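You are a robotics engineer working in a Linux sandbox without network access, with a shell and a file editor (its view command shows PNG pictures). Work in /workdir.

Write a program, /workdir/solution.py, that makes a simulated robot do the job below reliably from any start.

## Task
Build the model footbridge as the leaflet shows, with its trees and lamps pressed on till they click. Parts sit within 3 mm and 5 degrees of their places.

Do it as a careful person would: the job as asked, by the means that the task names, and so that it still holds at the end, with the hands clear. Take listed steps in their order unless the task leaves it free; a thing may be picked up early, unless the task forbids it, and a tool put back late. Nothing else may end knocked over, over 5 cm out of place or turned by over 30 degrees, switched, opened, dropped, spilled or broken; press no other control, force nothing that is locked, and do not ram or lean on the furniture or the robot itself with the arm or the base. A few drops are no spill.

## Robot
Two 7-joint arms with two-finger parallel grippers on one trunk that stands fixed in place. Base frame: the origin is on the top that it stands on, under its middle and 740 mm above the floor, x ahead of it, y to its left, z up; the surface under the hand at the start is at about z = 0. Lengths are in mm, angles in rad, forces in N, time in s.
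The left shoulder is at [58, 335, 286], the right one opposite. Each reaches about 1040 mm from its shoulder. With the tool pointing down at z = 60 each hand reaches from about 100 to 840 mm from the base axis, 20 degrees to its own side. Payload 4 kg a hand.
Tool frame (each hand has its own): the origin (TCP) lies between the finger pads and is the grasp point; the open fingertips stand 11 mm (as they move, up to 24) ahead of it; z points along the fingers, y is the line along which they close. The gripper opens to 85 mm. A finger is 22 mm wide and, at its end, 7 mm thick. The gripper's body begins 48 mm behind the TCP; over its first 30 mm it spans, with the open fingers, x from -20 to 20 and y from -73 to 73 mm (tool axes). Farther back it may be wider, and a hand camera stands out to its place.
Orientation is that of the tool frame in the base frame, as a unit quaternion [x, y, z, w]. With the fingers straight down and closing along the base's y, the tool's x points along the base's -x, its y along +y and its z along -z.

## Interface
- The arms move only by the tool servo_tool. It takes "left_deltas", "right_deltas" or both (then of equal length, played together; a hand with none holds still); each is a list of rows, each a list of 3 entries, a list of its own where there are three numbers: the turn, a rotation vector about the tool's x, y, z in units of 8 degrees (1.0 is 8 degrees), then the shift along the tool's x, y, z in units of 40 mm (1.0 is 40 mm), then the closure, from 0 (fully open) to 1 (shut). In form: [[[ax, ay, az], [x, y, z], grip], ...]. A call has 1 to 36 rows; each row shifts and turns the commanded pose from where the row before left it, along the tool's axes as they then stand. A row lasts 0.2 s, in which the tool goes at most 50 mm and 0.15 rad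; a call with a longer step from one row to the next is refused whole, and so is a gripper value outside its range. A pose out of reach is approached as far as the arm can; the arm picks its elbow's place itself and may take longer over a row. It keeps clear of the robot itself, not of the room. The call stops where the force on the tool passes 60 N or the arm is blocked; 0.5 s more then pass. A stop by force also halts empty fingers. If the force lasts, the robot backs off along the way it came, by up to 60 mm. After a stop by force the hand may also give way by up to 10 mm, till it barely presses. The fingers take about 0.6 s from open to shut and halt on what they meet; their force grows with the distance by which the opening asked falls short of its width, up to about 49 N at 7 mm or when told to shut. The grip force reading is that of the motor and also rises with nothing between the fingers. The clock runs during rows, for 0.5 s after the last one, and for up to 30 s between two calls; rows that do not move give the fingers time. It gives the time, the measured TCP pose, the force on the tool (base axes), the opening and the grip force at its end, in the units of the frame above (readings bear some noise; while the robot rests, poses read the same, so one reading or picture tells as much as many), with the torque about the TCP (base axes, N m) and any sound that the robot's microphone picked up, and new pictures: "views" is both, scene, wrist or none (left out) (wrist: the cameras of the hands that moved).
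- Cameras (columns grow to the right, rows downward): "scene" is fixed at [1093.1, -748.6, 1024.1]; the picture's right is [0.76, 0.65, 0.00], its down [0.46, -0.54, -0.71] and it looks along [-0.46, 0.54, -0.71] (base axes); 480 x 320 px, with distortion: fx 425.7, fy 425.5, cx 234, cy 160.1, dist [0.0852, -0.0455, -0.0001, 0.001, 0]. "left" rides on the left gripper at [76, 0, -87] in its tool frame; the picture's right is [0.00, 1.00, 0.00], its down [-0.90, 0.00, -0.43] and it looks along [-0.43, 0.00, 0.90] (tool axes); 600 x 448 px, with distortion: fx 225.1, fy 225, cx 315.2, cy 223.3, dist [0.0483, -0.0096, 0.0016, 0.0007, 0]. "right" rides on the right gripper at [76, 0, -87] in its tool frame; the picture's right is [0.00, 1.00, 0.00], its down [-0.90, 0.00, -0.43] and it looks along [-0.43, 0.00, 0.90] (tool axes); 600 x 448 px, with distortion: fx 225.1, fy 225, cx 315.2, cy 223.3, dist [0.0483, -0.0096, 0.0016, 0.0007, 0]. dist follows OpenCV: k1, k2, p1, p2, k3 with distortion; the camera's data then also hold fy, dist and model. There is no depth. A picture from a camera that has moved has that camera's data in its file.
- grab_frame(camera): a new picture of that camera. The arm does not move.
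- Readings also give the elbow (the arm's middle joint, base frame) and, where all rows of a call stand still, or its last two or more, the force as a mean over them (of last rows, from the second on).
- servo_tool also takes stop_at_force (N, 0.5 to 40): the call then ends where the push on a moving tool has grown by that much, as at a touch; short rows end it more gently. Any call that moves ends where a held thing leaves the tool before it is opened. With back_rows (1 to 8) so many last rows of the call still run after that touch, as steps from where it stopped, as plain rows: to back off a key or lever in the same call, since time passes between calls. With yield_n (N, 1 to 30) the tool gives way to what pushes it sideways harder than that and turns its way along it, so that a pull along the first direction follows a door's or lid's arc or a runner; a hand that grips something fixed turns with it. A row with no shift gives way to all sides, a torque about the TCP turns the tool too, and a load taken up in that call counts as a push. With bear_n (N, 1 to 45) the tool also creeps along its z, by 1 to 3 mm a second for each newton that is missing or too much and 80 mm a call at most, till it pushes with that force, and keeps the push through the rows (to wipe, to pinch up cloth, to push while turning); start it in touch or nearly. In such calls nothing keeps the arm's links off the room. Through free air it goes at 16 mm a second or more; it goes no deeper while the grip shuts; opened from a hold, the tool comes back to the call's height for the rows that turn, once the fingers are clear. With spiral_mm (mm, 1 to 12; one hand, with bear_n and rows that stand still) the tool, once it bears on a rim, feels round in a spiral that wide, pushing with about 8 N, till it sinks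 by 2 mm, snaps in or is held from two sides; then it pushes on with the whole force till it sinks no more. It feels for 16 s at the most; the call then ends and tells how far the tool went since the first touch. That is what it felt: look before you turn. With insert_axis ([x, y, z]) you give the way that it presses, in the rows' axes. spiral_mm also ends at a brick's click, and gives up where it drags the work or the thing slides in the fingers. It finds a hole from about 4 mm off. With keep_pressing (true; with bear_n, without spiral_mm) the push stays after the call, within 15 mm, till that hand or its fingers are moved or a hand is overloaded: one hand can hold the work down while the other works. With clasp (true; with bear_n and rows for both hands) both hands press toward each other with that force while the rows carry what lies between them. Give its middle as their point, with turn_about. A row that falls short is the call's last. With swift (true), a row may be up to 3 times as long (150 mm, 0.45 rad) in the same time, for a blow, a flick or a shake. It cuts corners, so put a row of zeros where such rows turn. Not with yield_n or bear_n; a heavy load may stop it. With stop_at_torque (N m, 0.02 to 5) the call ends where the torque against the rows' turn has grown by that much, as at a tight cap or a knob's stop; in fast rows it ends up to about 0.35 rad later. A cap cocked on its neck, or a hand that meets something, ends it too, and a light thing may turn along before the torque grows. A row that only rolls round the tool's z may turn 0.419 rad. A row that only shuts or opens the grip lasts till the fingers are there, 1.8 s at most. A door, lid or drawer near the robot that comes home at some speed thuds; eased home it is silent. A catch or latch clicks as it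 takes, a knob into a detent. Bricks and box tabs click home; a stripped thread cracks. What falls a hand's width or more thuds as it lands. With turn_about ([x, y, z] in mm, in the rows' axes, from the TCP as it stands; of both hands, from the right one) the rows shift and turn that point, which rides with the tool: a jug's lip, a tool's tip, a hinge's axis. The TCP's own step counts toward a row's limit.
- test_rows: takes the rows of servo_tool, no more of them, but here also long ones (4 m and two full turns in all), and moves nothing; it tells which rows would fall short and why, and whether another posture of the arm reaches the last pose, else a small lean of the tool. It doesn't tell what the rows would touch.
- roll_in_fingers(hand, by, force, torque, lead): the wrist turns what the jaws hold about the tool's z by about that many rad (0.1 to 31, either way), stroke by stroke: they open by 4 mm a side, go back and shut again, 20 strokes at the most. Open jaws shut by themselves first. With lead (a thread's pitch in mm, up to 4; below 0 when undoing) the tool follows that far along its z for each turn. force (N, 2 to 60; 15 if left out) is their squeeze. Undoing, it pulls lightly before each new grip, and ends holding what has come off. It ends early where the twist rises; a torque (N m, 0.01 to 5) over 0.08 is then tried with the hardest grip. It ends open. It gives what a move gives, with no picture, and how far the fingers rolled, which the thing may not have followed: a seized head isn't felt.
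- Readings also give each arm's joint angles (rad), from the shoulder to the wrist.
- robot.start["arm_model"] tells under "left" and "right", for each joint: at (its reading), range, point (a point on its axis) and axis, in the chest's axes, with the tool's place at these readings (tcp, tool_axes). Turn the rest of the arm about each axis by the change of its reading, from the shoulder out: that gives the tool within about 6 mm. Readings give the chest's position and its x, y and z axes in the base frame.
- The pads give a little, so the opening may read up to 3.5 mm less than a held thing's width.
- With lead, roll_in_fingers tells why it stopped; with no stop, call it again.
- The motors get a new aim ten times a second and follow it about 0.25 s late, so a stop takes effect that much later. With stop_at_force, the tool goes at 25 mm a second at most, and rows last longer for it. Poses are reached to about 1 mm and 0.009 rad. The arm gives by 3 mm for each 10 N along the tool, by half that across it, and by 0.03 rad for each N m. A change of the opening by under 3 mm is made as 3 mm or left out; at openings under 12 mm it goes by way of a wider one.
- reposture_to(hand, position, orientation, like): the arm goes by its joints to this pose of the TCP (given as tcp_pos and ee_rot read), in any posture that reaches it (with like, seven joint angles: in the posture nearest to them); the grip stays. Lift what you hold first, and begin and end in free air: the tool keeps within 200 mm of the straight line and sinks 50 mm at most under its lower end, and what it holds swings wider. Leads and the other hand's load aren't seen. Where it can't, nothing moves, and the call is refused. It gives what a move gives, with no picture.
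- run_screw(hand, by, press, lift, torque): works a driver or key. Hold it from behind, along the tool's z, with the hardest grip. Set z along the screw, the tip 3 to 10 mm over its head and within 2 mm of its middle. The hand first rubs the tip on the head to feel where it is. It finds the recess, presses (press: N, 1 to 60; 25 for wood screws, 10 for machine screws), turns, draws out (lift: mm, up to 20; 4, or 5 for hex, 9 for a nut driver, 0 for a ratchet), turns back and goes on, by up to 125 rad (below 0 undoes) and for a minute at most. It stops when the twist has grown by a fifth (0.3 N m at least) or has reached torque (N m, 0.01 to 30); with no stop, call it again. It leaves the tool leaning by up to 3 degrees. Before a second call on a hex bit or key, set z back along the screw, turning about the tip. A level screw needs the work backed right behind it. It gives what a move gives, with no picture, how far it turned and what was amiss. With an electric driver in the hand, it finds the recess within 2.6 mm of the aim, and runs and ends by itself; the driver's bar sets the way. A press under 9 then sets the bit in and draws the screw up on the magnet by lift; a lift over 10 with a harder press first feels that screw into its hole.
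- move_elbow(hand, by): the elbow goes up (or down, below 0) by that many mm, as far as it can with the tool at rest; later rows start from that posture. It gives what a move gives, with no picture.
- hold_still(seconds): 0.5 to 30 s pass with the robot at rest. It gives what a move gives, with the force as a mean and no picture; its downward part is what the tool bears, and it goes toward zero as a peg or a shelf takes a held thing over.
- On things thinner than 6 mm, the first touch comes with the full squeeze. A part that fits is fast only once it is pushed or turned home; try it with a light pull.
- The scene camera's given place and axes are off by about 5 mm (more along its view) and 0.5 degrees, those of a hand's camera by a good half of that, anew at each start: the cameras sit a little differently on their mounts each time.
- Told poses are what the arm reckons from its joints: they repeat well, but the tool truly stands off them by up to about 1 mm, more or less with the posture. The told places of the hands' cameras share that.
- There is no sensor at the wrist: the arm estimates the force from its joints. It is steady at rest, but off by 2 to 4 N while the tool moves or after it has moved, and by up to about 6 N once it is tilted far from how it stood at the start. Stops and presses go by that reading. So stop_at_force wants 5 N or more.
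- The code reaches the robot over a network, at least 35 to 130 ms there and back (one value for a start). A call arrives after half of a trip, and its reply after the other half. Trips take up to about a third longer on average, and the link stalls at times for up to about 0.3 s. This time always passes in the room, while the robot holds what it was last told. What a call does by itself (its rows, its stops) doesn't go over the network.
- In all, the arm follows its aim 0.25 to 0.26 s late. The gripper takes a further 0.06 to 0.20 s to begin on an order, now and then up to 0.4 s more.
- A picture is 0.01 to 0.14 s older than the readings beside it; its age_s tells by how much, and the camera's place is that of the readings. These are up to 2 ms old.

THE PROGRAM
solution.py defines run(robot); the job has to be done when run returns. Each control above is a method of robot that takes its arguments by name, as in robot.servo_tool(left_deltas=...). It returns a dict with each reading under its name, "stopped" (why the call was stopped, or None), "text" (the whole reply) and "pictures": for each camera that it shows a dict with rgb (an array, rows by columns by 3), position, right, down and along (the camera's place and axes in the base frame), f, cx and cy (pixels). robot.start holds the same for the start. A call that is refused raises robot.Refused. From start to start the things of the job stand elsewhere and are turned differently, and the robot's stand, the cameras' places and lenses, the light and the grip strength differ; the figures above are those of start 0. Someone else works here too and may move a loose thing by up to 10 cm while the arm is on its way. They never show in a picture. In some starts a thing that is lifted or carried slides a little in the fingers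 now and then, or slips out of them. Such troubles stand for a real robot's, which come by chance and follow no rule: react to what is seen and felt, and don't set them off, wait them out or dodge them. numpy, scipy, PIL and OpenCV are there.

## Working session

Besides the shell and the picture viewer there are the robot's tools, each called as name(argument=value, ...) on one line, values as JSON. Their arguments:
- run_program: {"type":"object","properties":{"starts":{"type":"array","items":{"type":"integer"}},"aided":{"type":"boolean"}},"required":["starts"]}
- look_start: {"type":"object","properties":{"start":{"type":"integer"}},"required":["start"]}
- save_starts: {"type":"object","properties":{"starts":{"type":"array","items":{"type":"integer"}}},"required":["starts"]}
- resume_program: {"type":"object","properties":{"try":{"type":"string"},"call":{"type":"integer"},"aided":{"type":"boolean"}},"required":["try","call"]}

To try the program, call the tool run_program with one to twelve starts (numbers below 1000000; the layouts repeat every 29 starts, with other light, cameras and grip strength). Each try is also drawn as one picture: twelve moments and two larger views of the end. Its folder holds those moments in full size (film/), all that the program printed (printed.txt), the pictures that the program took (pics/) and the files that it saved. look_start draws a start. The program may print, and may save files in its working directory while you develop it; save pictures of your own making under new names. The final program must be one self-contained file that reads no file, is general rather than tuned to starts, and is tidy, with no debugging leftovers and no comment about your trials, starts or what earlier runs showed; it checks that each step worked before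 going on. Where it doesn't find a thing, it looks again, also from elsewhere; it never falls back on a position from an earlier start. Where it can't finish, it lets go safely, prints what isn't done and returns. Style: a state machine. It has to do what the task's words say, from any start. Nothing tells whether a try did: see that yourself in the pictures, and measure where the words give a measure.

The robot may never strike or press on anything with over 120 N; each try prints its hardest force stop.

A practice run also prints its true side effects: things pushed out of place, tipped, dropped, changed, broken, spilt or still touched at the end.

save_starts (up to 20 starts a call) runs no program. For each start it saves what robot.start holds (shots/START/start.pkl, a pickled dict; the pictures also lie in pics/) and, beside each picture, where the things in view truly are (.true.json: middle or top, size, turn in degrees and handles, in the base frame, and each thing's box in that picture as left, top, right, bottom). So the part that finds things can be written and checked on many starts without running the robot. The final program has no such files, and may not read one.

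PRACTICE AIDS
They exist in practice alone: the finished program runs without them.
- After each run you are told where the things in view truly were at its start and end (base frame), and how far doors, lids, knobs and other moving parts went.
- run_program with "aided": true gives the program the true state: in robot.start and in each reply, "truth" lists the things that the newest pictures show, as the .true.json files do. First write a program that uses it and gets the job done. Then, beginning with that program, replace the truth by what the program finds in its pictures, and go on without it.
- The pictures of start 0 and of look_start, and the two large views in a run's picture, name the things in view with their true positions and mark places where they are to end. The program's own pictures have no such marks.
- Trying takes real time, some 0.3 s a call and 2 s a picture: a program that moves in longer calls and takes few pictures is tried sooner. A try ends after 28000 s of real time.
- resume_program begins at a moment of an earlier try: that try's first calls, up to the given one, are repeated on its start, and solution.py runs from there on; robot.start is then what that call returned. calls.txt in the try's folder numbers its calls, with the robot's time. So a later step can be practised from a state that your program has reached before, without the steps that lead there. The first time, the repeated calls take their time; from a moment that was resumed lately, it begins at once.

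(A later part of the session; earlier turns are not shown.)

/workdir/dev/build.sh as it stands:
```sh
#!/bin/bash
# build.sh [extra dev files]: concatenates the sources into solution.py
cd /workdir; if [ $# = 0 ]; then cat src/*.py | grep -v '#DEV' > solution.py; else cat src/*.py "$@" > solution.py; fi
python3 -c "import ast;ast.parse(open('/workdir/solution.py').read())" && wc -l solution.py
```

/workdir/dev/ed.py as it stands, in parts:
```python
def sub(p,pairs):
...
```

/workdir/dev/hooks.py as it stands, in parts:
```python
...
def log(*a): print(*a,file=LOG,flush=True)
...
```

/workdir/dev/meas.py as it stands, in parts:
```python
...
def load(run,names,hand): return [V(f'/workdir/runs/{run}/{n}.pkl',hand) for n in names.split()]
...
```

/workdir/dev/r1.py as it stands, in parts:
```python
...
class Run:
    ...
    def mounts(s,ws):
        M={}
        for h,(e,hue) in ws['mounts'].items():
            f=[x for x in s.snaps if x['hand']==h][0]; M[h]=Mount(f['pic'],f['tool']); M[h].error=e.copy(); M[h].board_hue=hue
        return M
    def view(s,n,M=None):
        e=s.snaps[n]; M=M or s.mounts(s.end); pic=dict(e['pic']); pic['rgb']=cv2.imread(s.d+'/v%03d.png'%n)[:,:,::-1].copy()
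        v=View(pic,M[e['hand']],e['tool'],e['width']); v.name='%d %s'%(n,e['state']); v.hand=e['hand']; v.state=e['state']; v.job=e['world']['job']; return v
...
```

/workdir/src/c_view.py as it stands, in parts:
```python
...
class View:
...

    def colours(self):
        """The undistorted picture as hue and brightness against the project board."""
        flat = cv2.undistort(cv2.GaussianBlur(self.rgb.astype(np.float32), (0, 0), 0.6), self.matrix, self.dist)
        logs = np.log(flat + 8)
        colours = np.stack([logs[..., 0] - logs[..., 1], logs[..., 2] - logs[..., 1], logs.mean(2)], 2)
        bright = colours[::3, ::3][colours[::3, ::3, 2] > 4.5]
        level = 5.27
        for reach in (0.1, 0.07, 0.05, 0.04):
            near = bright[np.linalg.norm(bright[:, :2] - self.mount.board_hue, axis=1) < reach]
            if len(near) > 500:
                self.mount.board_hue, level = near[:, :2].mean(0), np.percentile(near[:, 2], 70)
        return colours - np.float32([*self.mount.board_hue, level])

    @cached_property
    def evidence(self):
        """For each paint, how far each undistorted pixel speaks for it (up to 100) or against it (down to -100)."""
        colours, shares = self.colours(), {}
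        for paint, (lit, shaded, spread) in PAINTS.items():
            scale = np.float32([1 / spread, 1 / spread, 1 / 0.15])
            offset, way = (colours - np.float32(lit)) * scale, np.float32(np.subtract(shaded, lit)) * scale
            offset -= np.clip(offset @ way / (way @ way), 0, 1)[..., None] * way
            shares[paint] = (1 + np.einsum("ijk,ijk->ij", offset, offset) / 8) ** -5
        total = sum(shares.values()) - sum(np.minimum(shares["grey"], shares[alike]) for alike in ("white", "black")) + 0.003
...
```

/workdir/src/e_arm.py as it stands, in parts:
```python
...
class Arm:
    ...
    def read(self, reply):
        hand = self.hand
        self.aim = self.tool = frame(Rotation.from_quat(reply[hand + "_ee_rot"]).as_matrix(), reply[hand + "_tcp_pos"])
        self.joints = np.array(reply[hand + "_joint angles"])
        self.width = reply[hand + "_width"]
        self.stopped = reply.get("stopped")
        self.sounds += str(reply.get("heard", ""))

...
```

```bash
cd /workdir; cat dev/r1.py dev/s6.py dev/v1.py; ls runs | tail -30
```

```text
import sys; A2=sys.argv[1:]; sys.argv=sys.argv[:1]
exec(open('/workdir/dev/meas.py').read())
KIND={k.name:k for k in (PIER,DECK,STAIR,TRUSS,BEAM,TREE,LAMP)}
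class Run:
    def __init__(s,d):
        s.d=d if '/' in d else '/workdir/runs/'+d; D=pickle.load(open(s.d+'/snaps.pkl','rb')); s.snaps=D['snaps']; s.end=D['end']; s.start=D['start']
    def mounts(s,ws):
        M={}
        for h,(e,hue) in ws['mounts'].items():
            f=[x for x in s.snaps if x['hand']==h][0]; M[h]=Mount(f['pic'],f['tool']); M[h].error=e.copy(); M[h].board_hue=hue
        return M
    def view(s,n,M=None):
        e=s.snaps[n]; M=M or s.mounts(s.end); pic=dict(e['pic']); pic['rgb']=cv2.imread(s.d+'/v%03d.png'%n)[:,:,::-1].copy()
        v=View(pic,M[e['hand']],e['tool'],e['width']); v.name='%d %s'%(n,e['state']); v.hand=e['hand']; v.state=e['state']; v.job=e['world']['job']; return v
    def world(s,n=None):
        ws=s.end if n is None or n>=len(s.snaps) else s.snaps[n]['world']; w=World(); w.baseboard,w.board,w.leaflet,w.extent=ws['baseboard'],ws['board'],ws['leaflet'],ws['extent']
        for k,p,pl in ws['parts']:
            w.parts.append(Part(KIND[k],p))
            if pl is not None: w.parts[-1].place=w.places[pl]; w.places[pl].part=w.parts[-1]
        return w
def eshow(T): return '%s e%s'%(T[:3,3].round(2),np.degrees(Rotation.from_matrix(T[:3,:3]).as_euler('xyz')).round(2))
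def pshow(T): return '%s r%s'%(T[:3,3].round(2),np.degrees(rotvec(T)).round(2))
exec(open('/workdir/dev/r1.py').read())
import json
# s6.py mode runs... : the first survey again, offline (mode b: bench only)
def truths(s):
    T={}
    for f in glob.glob('/workdir/shots/%d/pics/*.true.json'%(s%29 if s%29!=14 else 43)):
        J=json.load(open(f)); J=J if isinstance(J,list) else [x for v in J.values() if isinstance(v,list) for x in v]
        for t in J:
            if isinstance(t,dict) and 'centre' in t: T[t['name'],tuple(np.round(t['centre'],-1))]=t
    return list(T.values())
def first_survey(r):
    ns=list(itertools.takewhile(lambda n:r.snaps[n]['state'] in('survey','locate') and n<20,range(len(r.snaps))))
    ws=r.snaps[ns[-1]+1]['world']; M=r.mounts(r.end)
    for h in M: M[h].error=ws['mounts'][h][0]; M[h].board_hue=np.array([0.12,-0.3])
    vs=[r.view(n,M) for n in ns]; [v.colours() for v in vs]; w=World(); w.baseboard=ws['baseboard']; return w,vs[2:]
if A2:
  for name in A2[1:]:
    r=Run(name); w,vs=first_survey(r); t0=time.time(); ok=w.find_bench(vs); line=name
    bl=[v.covered([(BASEBOARD.shape,w.baseboard)],2) for v in vs]
    for k,p in((BOARD,w.board),(LEAFLET,w.leaflet)):
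        if p is None: line+=' NONE'; continue
        t,s=Palette(vs,k.look,bl).sums(p[None]); line+=' | %s %.0f c%.2f e%.2f'%(p[:2,3].round(),heading(p[:3,0]),t[0]/s[0],edge_support(vs,k.shape,p,[(BASEBOARD.shape,w.baseboard)])[0])
    line+=' %s'%np.round(w.extent)
    if A2[0]!='b':
        w.find_missing(vs)
        for k in KIND.values(): line+='\n   '+k.name+''.join(' %s t%.0f s%.2f c%.2f'%(p.middle.round(),angle_between(p.pose[:3,2],Z),p.seen.support,p.seen.colour) for p in w.loose(k))+' MISS'*w.missing(k)
    print(line,'%.0fs'%(time.time()-t0),flush=True)
exec(open('/workdir/dev/r1.py').read())
r=Run(A2[0]); size=int(A2[1]); ims=[]
for n in map(int,A2[2:]):
    im=cv2.resize(r.view(n).rgb,(size,size*448//600),interpolation=cv2.INTER_AREA); cv2.putText(im,str(n),(3,14),0,0.5,(255,0,255),1); ims.append(im)
tile(ims,1800//size)
020_start2
020_start7
021_start12
021_start2
021_start7
022_start100
022_start101
022_start102
022_start103
022_start104
022_start105
022_start106
022_start107
022_start109
022_start110
022_start111
023_start0
024_start100
024_start101
024_start102
024_start103
024_start104
024_start106
025_start87
025_start88
025_start89
025_start90
025_start91
025_start92
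025_start98
```

```bash
cd /workdir; cat > dev/h4.py <<'E'
exec(open('/workdir/dev/r1.py').read())
for name in A2:
    r=Run(name); M=r.mounts(r.end)
    for h in M: M[h].board_hue=np.array([0.12,-0.3])
    out={h:[] for h in M}
    for n in range(min(45,len(r.snaps))):
        v=r.view(n,M); 
        if r.snaps[n]['state'] not in ('locate','survey','resurvey'): continue
        v.colours(); out[v.hand].append('%d:%.2f,%.2f'%(n,*M[v.hand].board_hue))
    print(name); [print('  ',h,' '.join(o)) for h,o in out.items()]
E
python3 dev/h4.py 025_start89 018_start2 022_start100 022_start105; python3 dev/v1.py 025_start89 360 0 1 2 3 4 5 6 7 8 9 10 11 12 13 14 15 16 17 18 19
```

```text
025_start89
   right 0:0.10,-0.35 2:0.14,-0.36 3:0.13,-0.35 4:0.11,-0.33 5:0.06,-0.34 6:0.04,-0.35 7:0.02,-0.34 8:0.08,-0.35 9:0.07,-0.35 10:0.09,-0.34 20:0.17,-0.36 21:0.19,-0.34 22:0.19,-0.35 23:0.21,-0.36 24:0.19,-0.36 25:0.20,-0.36 26:0.19,-0.35 27:0.20,-0.35
   left 1:0.10,-0.29 11:0.11,-0.31 12:0.10,-0.29 13:0.10,-0.28 14:0.10,-0.29 15:0.10,-0.30 16:0.11,-0.31 17:0.11,-0.31 18:0.10,-0.30 19:0.10,-0.29 28:0.11,-0.31 29:0.10,-0.29 30:0.10,-0.28 31:0.10,-0.29 32:0.11,-0.30 33:0.11,-0.31 34:0.10,-0.30 35:0.10,-0.30 36:0.10,-0.29
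018_start2
   right 0:0.14,-0.33 2:0.14,-0.34 3:0.14,-0.33 4:0.14,-0.31 5:0.14,-0.32 6:0.14,-0.33 7:0.14,-0.33 8:0.14,-0.34 9:0.14,-0.33 10:0.14,-0.33
   left 1:0.13,-0.31 11:0.14,-0.34 12:0.13,-0.30 13:0.13,-0.31 14:0.14,-0.32 15:0.14,-0.33 16:0.14,-0.33 17:0.14,-0.32 18:0.13,-0.31
022_start100
   right 0:0.11,-0.31 2:0.12,-0.32 3:0.11,-0.30 4:0.11,-0.29 5:0.11,-0.30 6:0.12,-0.31 7:0.12,-0.31 8:0.12,-0.31 9:0.12,-0.31 10:0.12,-0.31
   left 1:0.15,-0.32 11:0.16,-0.35 12:0.14,-0.31 13:0.15,-0.32 14:0.15,-0.33 15:0.15,-0.34 16:0.15,-0.34 17:0.15,-0.33 18:0.15,-0.32
022_start105
   right 0:0.15,-0.30 2:0.15,-0.31 3:0.15,-0.30 4:0.15,-0.29 5:0.15,-0.29 6:0.15,-0.30 7:0.15,-0.31 8:0.15,-0.30 9:0.15,-0.30 10:0.15,-0.30
   left 1:0.15,-0.29 11:0.16,-0.32 12:0.15,-0.29 13:0.15,-0.30 14:0.16,-0.31 15:0.16,-0.32 16:0.16,-0.31 17:0.16,-0.31 18:0.15,-0.29
```

View /workdir/pics/a.png

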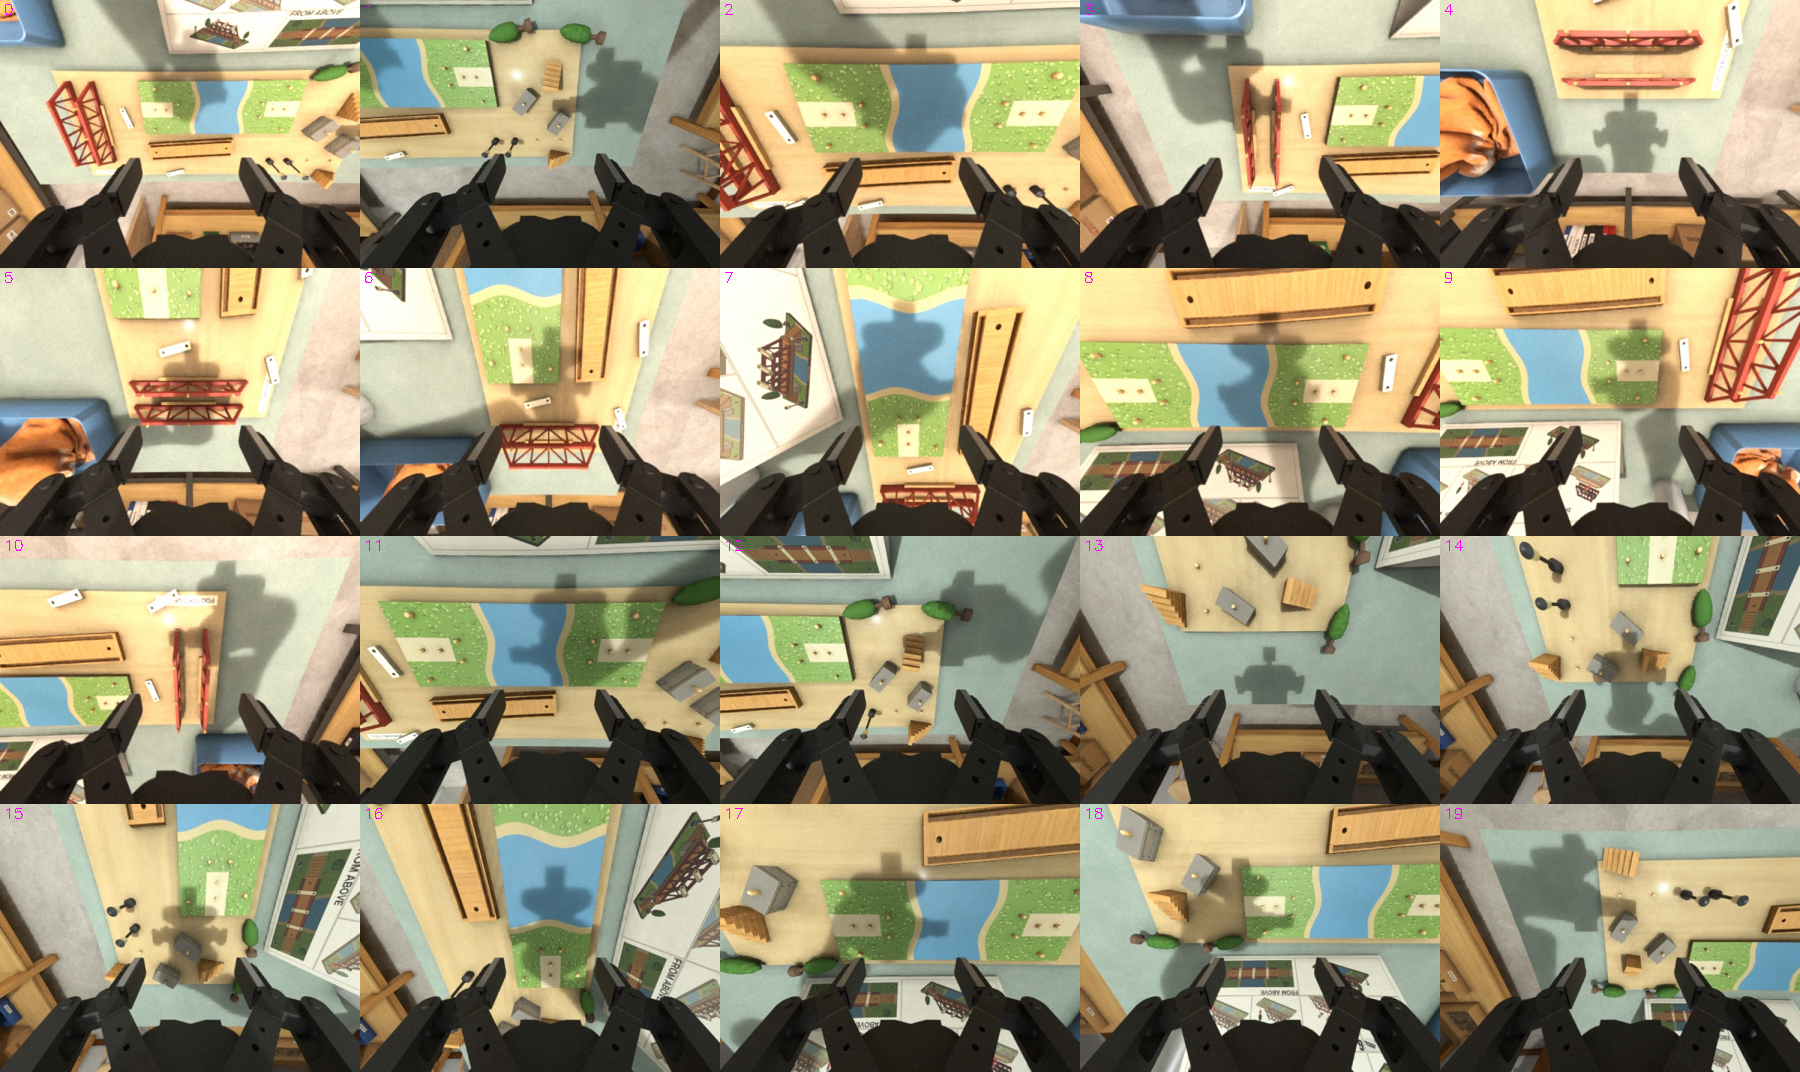

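```bash
cd /workdir; cat > dev/h5.py <<'E'
exec(open('/workdir/dev/r1.py').read())
for name in A2:
    r=Run(name); M=r.mounts(r.end); out={h:[] for h in M}
    for n in range(min(28,len(r.snaps))):
        v=r.view(n,M)
        if r.snaps[n]['state'] not in ('locate','survey','resurvey'): continue
        out[v.hand].append((v.rgb[...,0]>=250).mean())
    print(name,{h:(round(float(np.mean(o)),2),round(float(np.max(o)),2)) for h,o in out.items()})
E
python3 dev/h5.py $(ls runs | grep -E '^0(1[1-9]|2[2-5])_' | sort -t_ -k2,2 -u) 2>&1 | sed 's/[{}]//g' | awk '{print}' | column -c 200; python3 dev/v1.py 025_start89 450 2 5 6 8 20 22 23 25
```

```text
bash: column: command not found
```

View /workdir/pics/a.png

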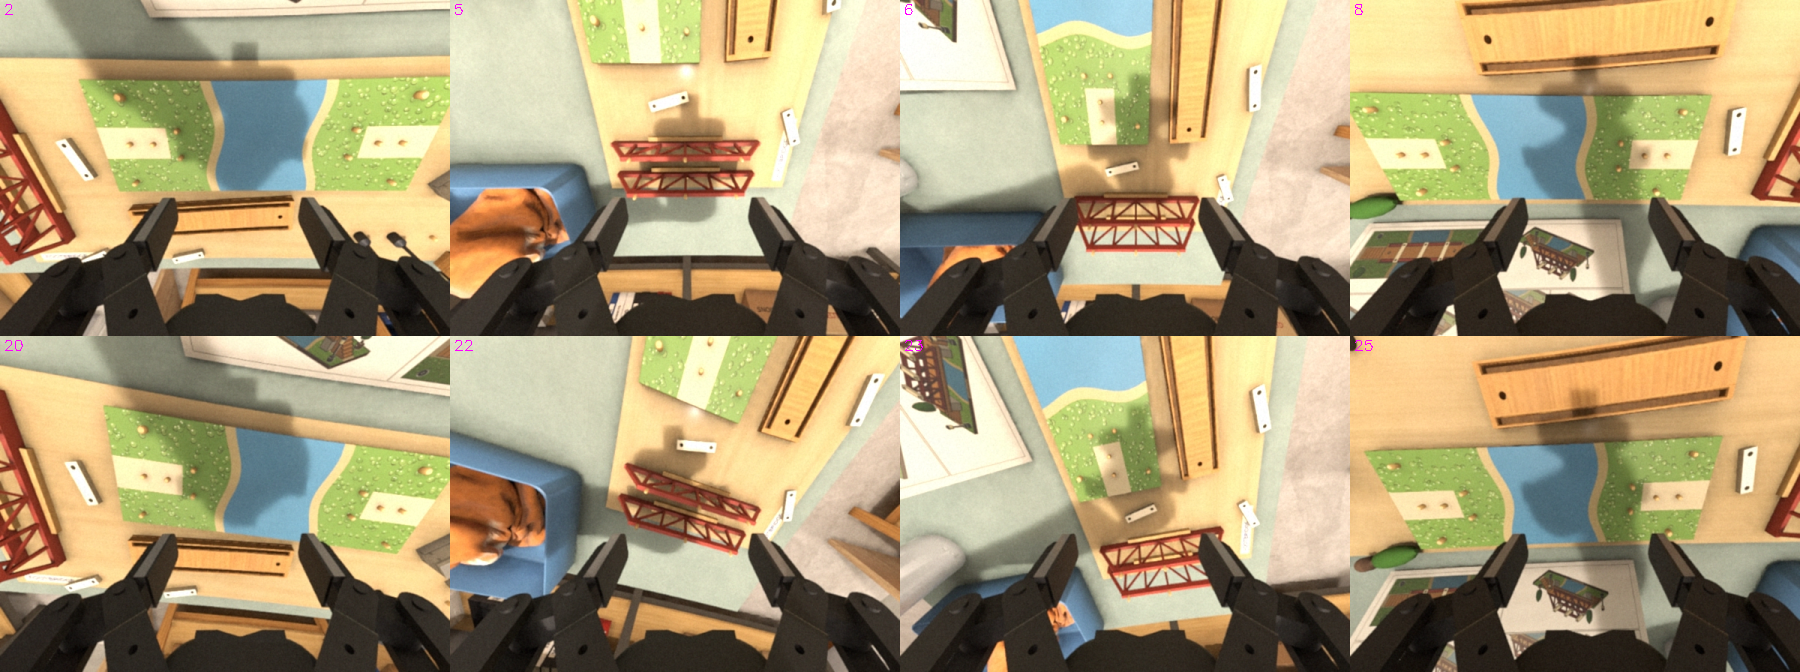

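```bash
cd /workdir; python3 dev/h5.py $(ls runs | grep -E '^0(1[1-9]|2[2-5])_' | sort -t_ -k2,2 -u) 2>&1 | sed "s/[{}']//g" | paste - - 
```

```text
Traceback (most recent call last):	  File "/workdir/dev/h5.py", line 3, in <module>
  File "<string>", line 10, in mounts	IndexError: list index out of range
```

```bash
cd /workdir; cat > dev/h5.py <<'E'
import sys,glob,pickle,cv2,numpy as np,os
for name in sys.argv[1:]:
    d='/workdir/runs/'+name
    try: S=pickle.load(open(d+'/snaps.pkl','rb'))['snaps']
    except Exception: continue
    out={'left':[],'right':[]}
    for n,s in enumerate(S[:20]):
        if s['state']=='survey': out[s['hand']].append((cv2.imread(d+'/v%03d.png'%n)[...,2]>=250).mean())
    print(name,' '.join('%s %.2f/%.2f'%(h[0],np.mean(o),np.max(o)) for h,o in out.items() if o))
E
python3 dev/h5.py $(ls runs | grep -E '^0(1[1-9]|2[2-5])_' | sort -t_ -k2,2 -u) 2>&1 | paste - - - 
```

```text
023_start0 	011_start1 l 0.04/0.12 r 0.01/0.02	011_start10 l 0.00/0.00 r 0.00/0.01
022_start100 l 0.01/0.03 r 0.00/0.00	022_start101 l 0.00/0.00 r 0.00/0.01	022_start102 l 0.04/0.13 r 0.00/0.00
022_start103 l 0.00/0.00 r 0.00/0.01	022_start104 l 0.02/0.07 r 0.00/0.00	022_start105 l 0.00/0.00 r 0.01/0.05
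022_start106 l 0.08/0.15 r 0.00/0.01	022_start107 l 0.01/0.07 r 0.02/0.06	022_start109 l 0.02/0.08 r 0.00/0.02
022_start110 l 0.00/0.02 r 0.01/0.02	022_start111 l 0.00/0.00 r 0.00/0.00	013_start12 l 0.03/0.09 r 0.00/0.01
013_start13 l 0.00/0.00 r 0.00/0.01	013_start15 l 0.00/0.00 r 0.00/0.00	013_start16 l 0.00/0.01 r 0.00/0.01
011_start17 l 0.00/0.00 r 0.00/0.01	013_start19 l 0.00/0.00 r 0.01/0.02	011_start2 l 0.00/0.01 r 0.00/0.01
012_start20 l 0.00/0.00 r 0.00/0.00	012_start22 l 0.00/0.02 r 0.00/0.01	012_start23 l 0.00/0.02 r 0.01/0.04
012_start24 l 0.00/0.00 r 0.07/0.17	012_start26 l 0.00/0.01 r 0.00/0.01	013_start27 l 0.08/0.19 r 0.01/0.02
013_start28 l 0.05/0.14 r 0.07/0.13	016_start29 l 0.02/0.06 r 0.04/0.07	011_start3 l 0.00/0.01 r 0.00/0.00
013_start33 l 0.02/0.06 r 0.00/0.02	016_start34 l 0.05/0.15 r 0.01/0.04	016_start35 l 0.00/0.01 r 0.00/0.01
016_start36 l 0.00/0.01 r 0.01/0.02	016_start38 l 0.00/0.01 r 0.00/0.00	012_start4 l 0.00/0.00 r 0.00/0.01
018_start40 l 0.01/0.03 r 0.00/0.01	016_start48 l 0.05/0.14 r 0.01/0.02	013_start49 l 0.01/0.02 r 0.03/0.12
012_start5 l 0.01/0.06 r 0.03/0.12	016_start52 l 0.02/0.08 r 0.00/0.01	016_start57 l 0.01/0.06 r 0.02/0.07
012_start6 l 0.11/0.17 r 0.00/0.02	016_start62 l 0.01/0.08 r 0.00/0.01	019_start69 l 0.00/0.01 r 0.00/0.00
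012_start7 l 0.00/0.00 r 0.00/0.00	011_start8 l 0.00/0.00 r 0.00/0.01	025_start87 l 0.00/0.00 r 0.00/0.01
025_start88 l 0.00/0.01 r 0.00/0.01	025_start89 l 0.01/0.02 r 0.24/0.34	012_start9 l 0.05/0.13 r 0.00/0.00
025_start90 l 0.00/0.00 r 0.00/0.00	025_start91 l 0.00/0.00 r 0.00/0.01	025_start92 l 0.00/0.02 r 0.03/0.07
025_start98 l 0.00/0.00 r 0.00/0.00		
```

```bash
cd /workdir; cp -r src /tmp/src_025; cat dev/meas.py | head -30; (python3 dev/s6.py f 025_start89 012_start6 > /tmp/before1.txt 2>&1 &) ; python3 dev/s6.py f 013_start28 022_start106 > /tmp/before2.txt 2>&1; sleep 20; cat /tmp/before1.txt /tmp/before2.txt
```

```text
import sys,pickle,glob,time
for f in sorted(glob.glob('/workdir/src/*.py')): exec(compile(open(f).read(),f,'exec'))
np.set_printoptions(precision=2, suppress=True, linewidth=160)
def V(f,hand):
    d=pickle.load(open(f,'rb')); L=d['last']
    tool=frame(Rotation.from_quat(L[hand+'_ee_rot']).as_matrix(),L[hand+'_tcp_pos'])
    v=View(d['pic'],MOUNT[hand],tool,L[hand+'_width']); v.name=f.split('/')[-1][:-4]; v.hand=hand; v.last=L
    return v
def ortho(s,T,x0,x1,y0,y1,res):
    xs=np.arange(x0,x1,res);ys=np.arange(y1,y0,-res); gx,gy=np.meshgrid(xs,ys)
    u,ok=s.project(carry(T,np.c_[gx.ravel(),gy.ravel(),0*gx.ravel()])); u[~ok]=-100; u=u.reshape(*gx.shape,2).astype(np.float32)
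    return cv2.remap(np.ascontiguousarray(s.rgb),u[...,0],u[...,1],cv2.INTER_CUBIC)
def grid(im,x0,x1,y0,y1,res,step=10):
    im=im.copy(); o=im.copy()
    for x in np.arange(np.ceil(x0/step)*step,x1,step):
        c=int(round((x-x0)/res)); cv2.line(o,(c,0),(c,im.shape[0]),(0,255,255),1); cv2.putText(im,'%d'%x,(c+2,12),0,0.4,(255,0,255),1);cv2.putText(o,'%d'%x,(c+2,12),0,0.4,(255,0,255),1)
    for y in np.arange(np.ceil(y0/step)*step,y1,step):
        r=int(round((y1-y)/res)); cv2.line(o,(0,r),(im.shape[1],r),(0,255,255),1); cv2.putText(im,'%d'%y,(2,r-2),0,0.4,(255,0,255),1);cv2.putText(o,'%d'%y,(2,r-2),0,0.4,(255,0,255),1)
    return cv2.addWeighted(im,0.65,o,0.35,0)
def og(v,T,x0,x1,y0,y1,res,step=10,gain=1): return grid(np.clip(ortho(v,T,x0,x1,y0,y1,res)*float(gain),0,255).astype(np.uint8),x0,x1,y0,y1,res,step)
def load(run,names,hand): return [V(f'/workdir/runs/{run}/{n}.pkl',hand) for n in names.split()]
def tile(ims,cols,out='/workdir/pics/a.png'):
    h=max(i.shape[0] for i in ims);w=max(i.shape[1] for i in ims); rows=(len(ims)+cols-1)//cols
    W=np.zeros((rows*h,cols*w,3),np.uint8)
    for k,i in enumerate(ims): W[k//cols*h:k//cols*h+i.shape[0],k%cols*w:k%cols*w+i.shape[1]]=i
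    cv2.imwrite(out,W[:,:,::-1])
def overlay(v,items,size=470,others=(),pad=8,box=None,gain=1):
    us=[visible_edges(v,s,T,others)[1] for s,T in items]; al=np.vstack(us)
    if box is None:
        if len(al)==0: return np.zeros((size,size,3),np.uint8)
025_start89 | [525. -70.] 90 c0.26 e0.60 | [323.  17.] 1 c0.27 e0.45 [-410.  590. -199.  477.]
   pier MISS MISS
   deck [ 580. -142.   19.] t0 s0.64 c0.80
   stair [452. 267.  38.] t0 s0.58 c0.96 [681. 288.  38.] t0 s0.67 c0.89
   truss [ 505. -380.   55.] t0 s0.60 c0.98 [ 505. -435.   55.] t0 s0.62 c0.98
   cross beam [ 481. -317.   17.] t0 s0.72 c0.65 MISS MISS
   tree [371. 182.  27.] t90 s0.74 c0.78 [377. 327.  27.] t90 s0.69 c0.77
   lamp [625. 160.  54.] t0 s0.79 c0.41 [625. 105.  54.] t0 s0.78 c0.53 217s
012_start6 | [525. -70.] 90 c0.51 e0.60 | [296. -15.] 0 c0.50 e0.52 [-587.  588. -200.  459.]
   pier [494. 195.  36.] t0 s0.68 c0.60 [525. 275.  36.] t0 s0.66 c0.72
   deck [611. -70.  19.] t0 s0.65 c0.92
   stair [387. 185.  38.] t0 s0.59 c0.94 [398. 300.  38.] t0 s0.67 c0.90
   truss [ 505. -380.   55.] t0 s0.58 c0.93 [ 505. -435.   55.] t0 s0.59 c0.85
   cross beam [ 452. -308.   17.] t0 s0.70 c0.80 [ 638. -283.   17.] t0 s0.71 c0.89 [670. -62.  14.] t3 s0.73 c0.62
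   tree [614. 323.  27.] t90 s0.71 c0.73 [671. 343.  22.] t109 s0.71 c0.69
   lamp [626. 159.  54.] t0 s0.76 c0.36 [625. 104.  54.] t0 s0.71 c0.31 76s
013_start28 | [521. -69.] 89 c0.45 e0.60 | [323. -23.] 2 c0.51 e0.47 [-591.  587. -207.  452.]
   pier [576. 236.  36.] t0 s0.64 c0.59 [494. 277.  36.] t0 s0.68 c0.61
   deck [607. -70.  20.] t0 s0.62 c0.93
   stair [391. 296.  38.] t0 s0.58 c0.93 [614. 380.  26.] t0 s0.64 c0.84
   truss [ 497. -434.   55.] t0 s0.63 c0.88 [ 498. -379.   55.] t0 s0.58 c0.93
   cross beam [ 416. -322.   17.] t0 s0.69 c0.74 [ 599. -284.   17.] t0 s0.69 c0.78 [ 627. -330.   17.] t0 s0.65 c0.81
   tree [539. 362.  15.] t90 s0.71 c0.75 [673. 269.  27.] t90 s0.71 c0.73
   lamp [623. 105.  54.] t0 s0.70 c0.39 [624. 160.  54.] t0 s0.74 c0.44 110s
022_start106 | [475. -70.] 90 c0.55 e0.67 | [278.  13.] -4 c0.44 e0.53 [-590.  586. -201.  444.]
   pier [521. 186.  36.] t0 s0.69 c0.62 [523. 298.  36.] t0 s0.66 c0.69
   deck [560. -69.  20.] t0 s0.76 c0.89
   stair [519. 377.  26.] t0 s0.64 c0.84 [620. 217.  38.] t0 s0.52 c0.88
   truss [ 455. -380.   55.] t0 s0.66 c0.96 [ 455. -435.   55.] t0 s0.67 c0.91
   cross beam [ 361. -340.   17.] t0 s0.79 c0.81 [ 572. -342.   17.] t0 s0.68 c0.85 [ 555. -237.   17.] t0 s0.71 c0.87
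   tree [291. 250.  18.] t99 s0.74 c0.72 [628. 163.  27.] t90 s0.69 c0.64
   lamp [575. 105.  54.] t0 s0.76 c0.51 [575. 160.  54.] t0 s0.73 c0.56 165s
```

```bash
cd /workdir; cat > /tmp/e.py <<'E'
exec(open('/workdir/dev/ed.py').read())
sub('src/c_view.py',[(('''    def colours(self):''','''    @cached_property
    def evidence'''),'''    def colours(self):
        """The undistorted picture as hue and brightness against the project board; overexposed red is told from blue."""
        flat = cv2.undistort(cv2.GaussianBlur(self.rgb.astype(np.float32), (0, 0), 0.6), self.matrix, self.dist)
        logs, clipped, mount = np.log(flat + 8), flat[..., 0] > 247, self.mount
        colours = np.stack([logs[..., 0] - logs[..., 1], logs[..., 2] - logs[..., 1], logs.mean(2)], 2)
        bright, level = colours[(colours[..., 2] > 4.5) & ~clipped][::9], 5.27
        for reach in (0.1, 0.07, 0.05, 0.04):
            near = bright[np.linalg.norm(bright[:, :2] - mount.board_hue, axis=1) < reach]
            if len(near) > 500:
                mount.board_hue = near[:, :2].mean(0)
        colours[..., :2] -= mount.board_hue
        colours[clipped, 0] = np.maximum(colours[clipped, 0], -0.6 * colours[clipped, 1])
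        lit = colours[(colours[..., 2] > 4.5) & (np.linalg.norm(colours[..., :2], axis=2) < 0.04), 2]
        colours[..., 2] -= np.percentile(lit, 70) if len(lit) > 4500 else 5.27
        return colours

''')])
sub('src/c_view.py',[("bright, level = colours[(colours[..., 2] > 4.5) & ~clipped][::9], 5.27","bright = colours[(colours[..., 2] > 4.5) & ~clipped][::9]")])
E
python3 /tmp/e.py; python3 dev/h4.py 025_start89 012_start6; (python3 dev/s6.py f 025_start89 012_start6 013_start27 > /tmp/after1.txt 2>&1 &) ; python3 dev/s6.py f 013_start28 022_start106 012_start24 > /tmp/after2.txt 2>&1; sleep 30; cat /tmp/after1.txt /tmp/after2.txt
```

```text
025_start89
   right 0:0.16,-0.30 2:0.21,-0.36 3:0.21,-0.36 4:0.22,-0.35 5:0.22,-0.36 6:0.22,-0.37 7:0.20,-0.36 8:0.20,-0.36 9:0.21,-0.36 10:0.21,-0.36 20:0.21,-0.37 21:0.21,-0.34 22:0.21,-0.35 23:0.22,-0.36 24:0.20,-0.36 25:0.21,-0.36 26:0.21,-0.36 27:0.21,-0.36
   left 1:0.10,-0.29 11:0.11,-0.31 12:0.10,-0.29 13:0.10,-0.28 14:0.10,-0.29 15:0.10,-0.30 16:0.11,-0.31 17:0.11,-0.31 18:0.10,-0.30 19:0.10,-0.29 28:0.11,-0.31 29:0.10,-0.29 30:0.10,-0.28 31:0.10,-0.29 32:0.11,-0.30 33:0.11,-0.31 34:0.11,-0.31 35:0.10,-0.30 36:0.10,-0.29
012_start6
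   right 0:0.16,-0.30 2:0.16,-0.31 3:0.16,-0.30 4:0.16,-0.28 5:0.16,-0.29 6:0.16,-0.30 7:0.16,-0.30 8:0.16,-0.30 9:0.16,-0.30 10:0.16,-0.29
   left 1:0.18,-0.30 11:0.21,-0.36 12:0.21,-0.34 13:0.20,-0.32 14:0.21,-0.33 15:0.21,-0.34 16:0.21,-0.35 17:0.21,-0.35 18:0.22,-0.36 19:0.21,-0.34
025_start89 | [525. -70.] 90 c0.54 e0.60 | [323.  17.] 1 c0.52 e0.45 [-590.  589. -199.  465.]
   pier [510. 201.  36.] t0 s0.65 c0.64 [563. 283.  36.] t0 s0.66 c0.70
   deck [ 580. -142.   19.] t0 s0.64 c0.92
   stair [452. 267.  38.] t0 s0.58 c0.97 [681. 288.  38.] t0 s0.67 c0.89
   truss [ 505. -380.   55.] t0 s0.60 c0.92 [ 505. -435.   55.] t0 s0.62 c0.84
   cross beam [ 481. -317.   17.] t176 s0.72 c0.45 [ 673. -193.   17.] t0 s0.58 c0.37 [ 670. -358.   17.] t0 s0.56 c0.29
   tree [371. 182.  27.] t90 s0.74 c0.81 [377. 327.  27.] t90 s0.69 c0.77
   lamp [625. 160.  54.] t0 s0.80 c0.43 [625. 105.  54.] t0 s0.78 c0.55 105s
012_start6 | [525. -70.] 90 c0.53 e0.60 | [296. -15.] 0 c0.52 e0.52 [-587.  589. -200.  458.]
   pier [494. 195.  36.] t0 s0.68 c0.65 [525. 275.  36.] t0 s0.66 c0.76
   deck [611. -70.  19.] t0 s0.65 c0.91
   stair [387. 185.  38.] t0 s0.59 c0.94 [398. 300.  38.] t0 s0.67 c0.90
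   truss [ 505. -380.   55.] t0 s0.58 c0.93 [ 505. -435.   55.] t0 s0.59 c0.85
   cross beam [ 452. -308.   17.] t0 s0.70 c0.79 [ 638. -283.   17.] t0 s0.71 c0.92 [670. -62.  14.] t3 s0.73 c0.73
   tree [614. 323.  27.] t90 s0.71 c0.76 [671. 343.  22.] t109 s0.70 c0.69
   lamp [626. 159.  54.] t0 s0.76 c0.36 [625. 104.  54.] t0 s0.71 c0.33 116s
013_start27 | [525. -70.] 90 c0.57 e0.63 | [309. -18.] -9 c0.48 e0.49 [-589.  590. -200.  452.]
   pier [526. 195.  36.] t0 s0.65 c0.67 [551. 278.  36.] t0 s0.67 c0.66
   deck [611. -70.  20.] t0 s0.63 c0.95
   stair [416. 253.  38.] t0 s0.64 c0.95 [315. 331.  17.] t90 s0.72 c0.78
   truss [ 505. -380.   55.] t0 s0.56 c0.92 [ 505. -435.   55.] t0 s0.58 c0.84
   cross beam [ 516. -302.   17.] t0 s0.70 c0.88 [ 672. -228.   17.] t0 s0.72 c0.93 [ 679. -359.   17.] t0 s0.67 c0.86
   tree [548. 460.  15.] t90 s0.68 c0.70 [644. 279.  27.] t90 s0.69 c0.72
   lamp [626. 160.  54.] t0 s0.67 c0.35 [626. 105.  54.] t0 s0.74 c0.50 164s
013_start28 | [521. -69.] 89 c0.46 e0.60 | [323. -23.] 2 c0.52 e0.47 [-591.  587. -208.  452.]
   pier [576. 236.  36.] t0 s0.64 c0.63 [494. 277.  36.] t0 s0.68 c0.63
   deck [607. -70.  20.] t0 s0.62 c0.92
   stair [391. 296.  38.] t0 s0.58 c0.92 [614. 380.  26.] t0 s0.64 c0.83
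   truss [ 497. -434.   55.] t0 s0.63 c0.87 [ 498. -379.   55.] t0 s0.58 c0.93
   cross beam [ 416. -322.   17.] t0 s0.69 c0.74 [ 599. -284.   17.] t0 s0.69 c0.79 [ 627. -330.   17.] t0 s0.65 c0.79
   tree [539. 362.  15.] t90 s0.71 c0.75 [673. 269.  27.] t90 s0.72 c0.73
   lamp [624. 160.  54.] t0 s0.74 c0.49 [623. 105.  54.] t0 s0.71 c0.39 104s
022_start106 | [475. -70.] 90 c0.58 e0.67 | [278.  13.] -4 c0.45 e0.53 [-590.  586. -201.  443.]
   pier [521. 186.  36.] t0 s0.69 c0.65 [523. 298.  36.] t0 s0.66 c0.75
   deck [560. -69.  20.] t0 s0.76 c0.89
   stair [519. 377.  26.] t0 s0.64 c0.82 [620. 217.  38.] t0 s0.52 c0.91
   truss [ 455. -380.   55.] t0 s0.66 c0.96 [ 455. -435.   55.] t0 s0.67 c0.91
   cross beam [ 361. -340.   17.] t0 s0.79 c0.81 [ 572. -342.   17.] t0 s0.68 c0.86 [ 555. -237.   17.] t0 s0.71 c0.90
   tree [291. 250.  18.] t99 s0.74 c0.73 [628. 163.  27.] t90 s0.69 c0.64
   lamp [575. 105.  54.] t0 s0.76 c0.55 [575. 160.  54.] t0 s0.74 c0.58 175s
012_start24 | [ 524. -120.] 90 c0.51 e0.59 | [313. -16.] -1 c0.48 e0.54 [-590.  590. -199.  460.]
   pier [509. 209.  36.] t0 s0.64 c0.68 [548. 133.  36.] t0 s0.60 c0.62
   deck [ 609. -120.   19.] t0 s0.52 c0.90
   stair [535. 306.  32.] t13 s0.66 c0.90 [690. 315.  26.] t0 s0.51 c0.82
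   truss [ 505. -430.   55.] t0 s0.64 c0.95 [ 505. -485.   55.] t0 s0.62 c0.89
   cross beam [ 622. -355.   17.] t0 s0.71 c0.79 [ 678. -264.   17.] t0 s0.70 c0.81 [ 674. -181.   17.] t0 s0.60 c0.75
   tree [582. 238.  27.] t90 s0.66 c0.71 [424. 324.  15.] t90 s0.74 c0.72
   lamp [624. 109.  54.] t0 s0.73 c0.38 [624.  54.  54.] t0 s0.71 c0.39 143s
```

```bash
cd /workdir; cp -r src /tmp/src_026; dev/build.sh dev/hooks.py; grep -c DROPS solution.py
```

```text
2447 solution.py
0
```

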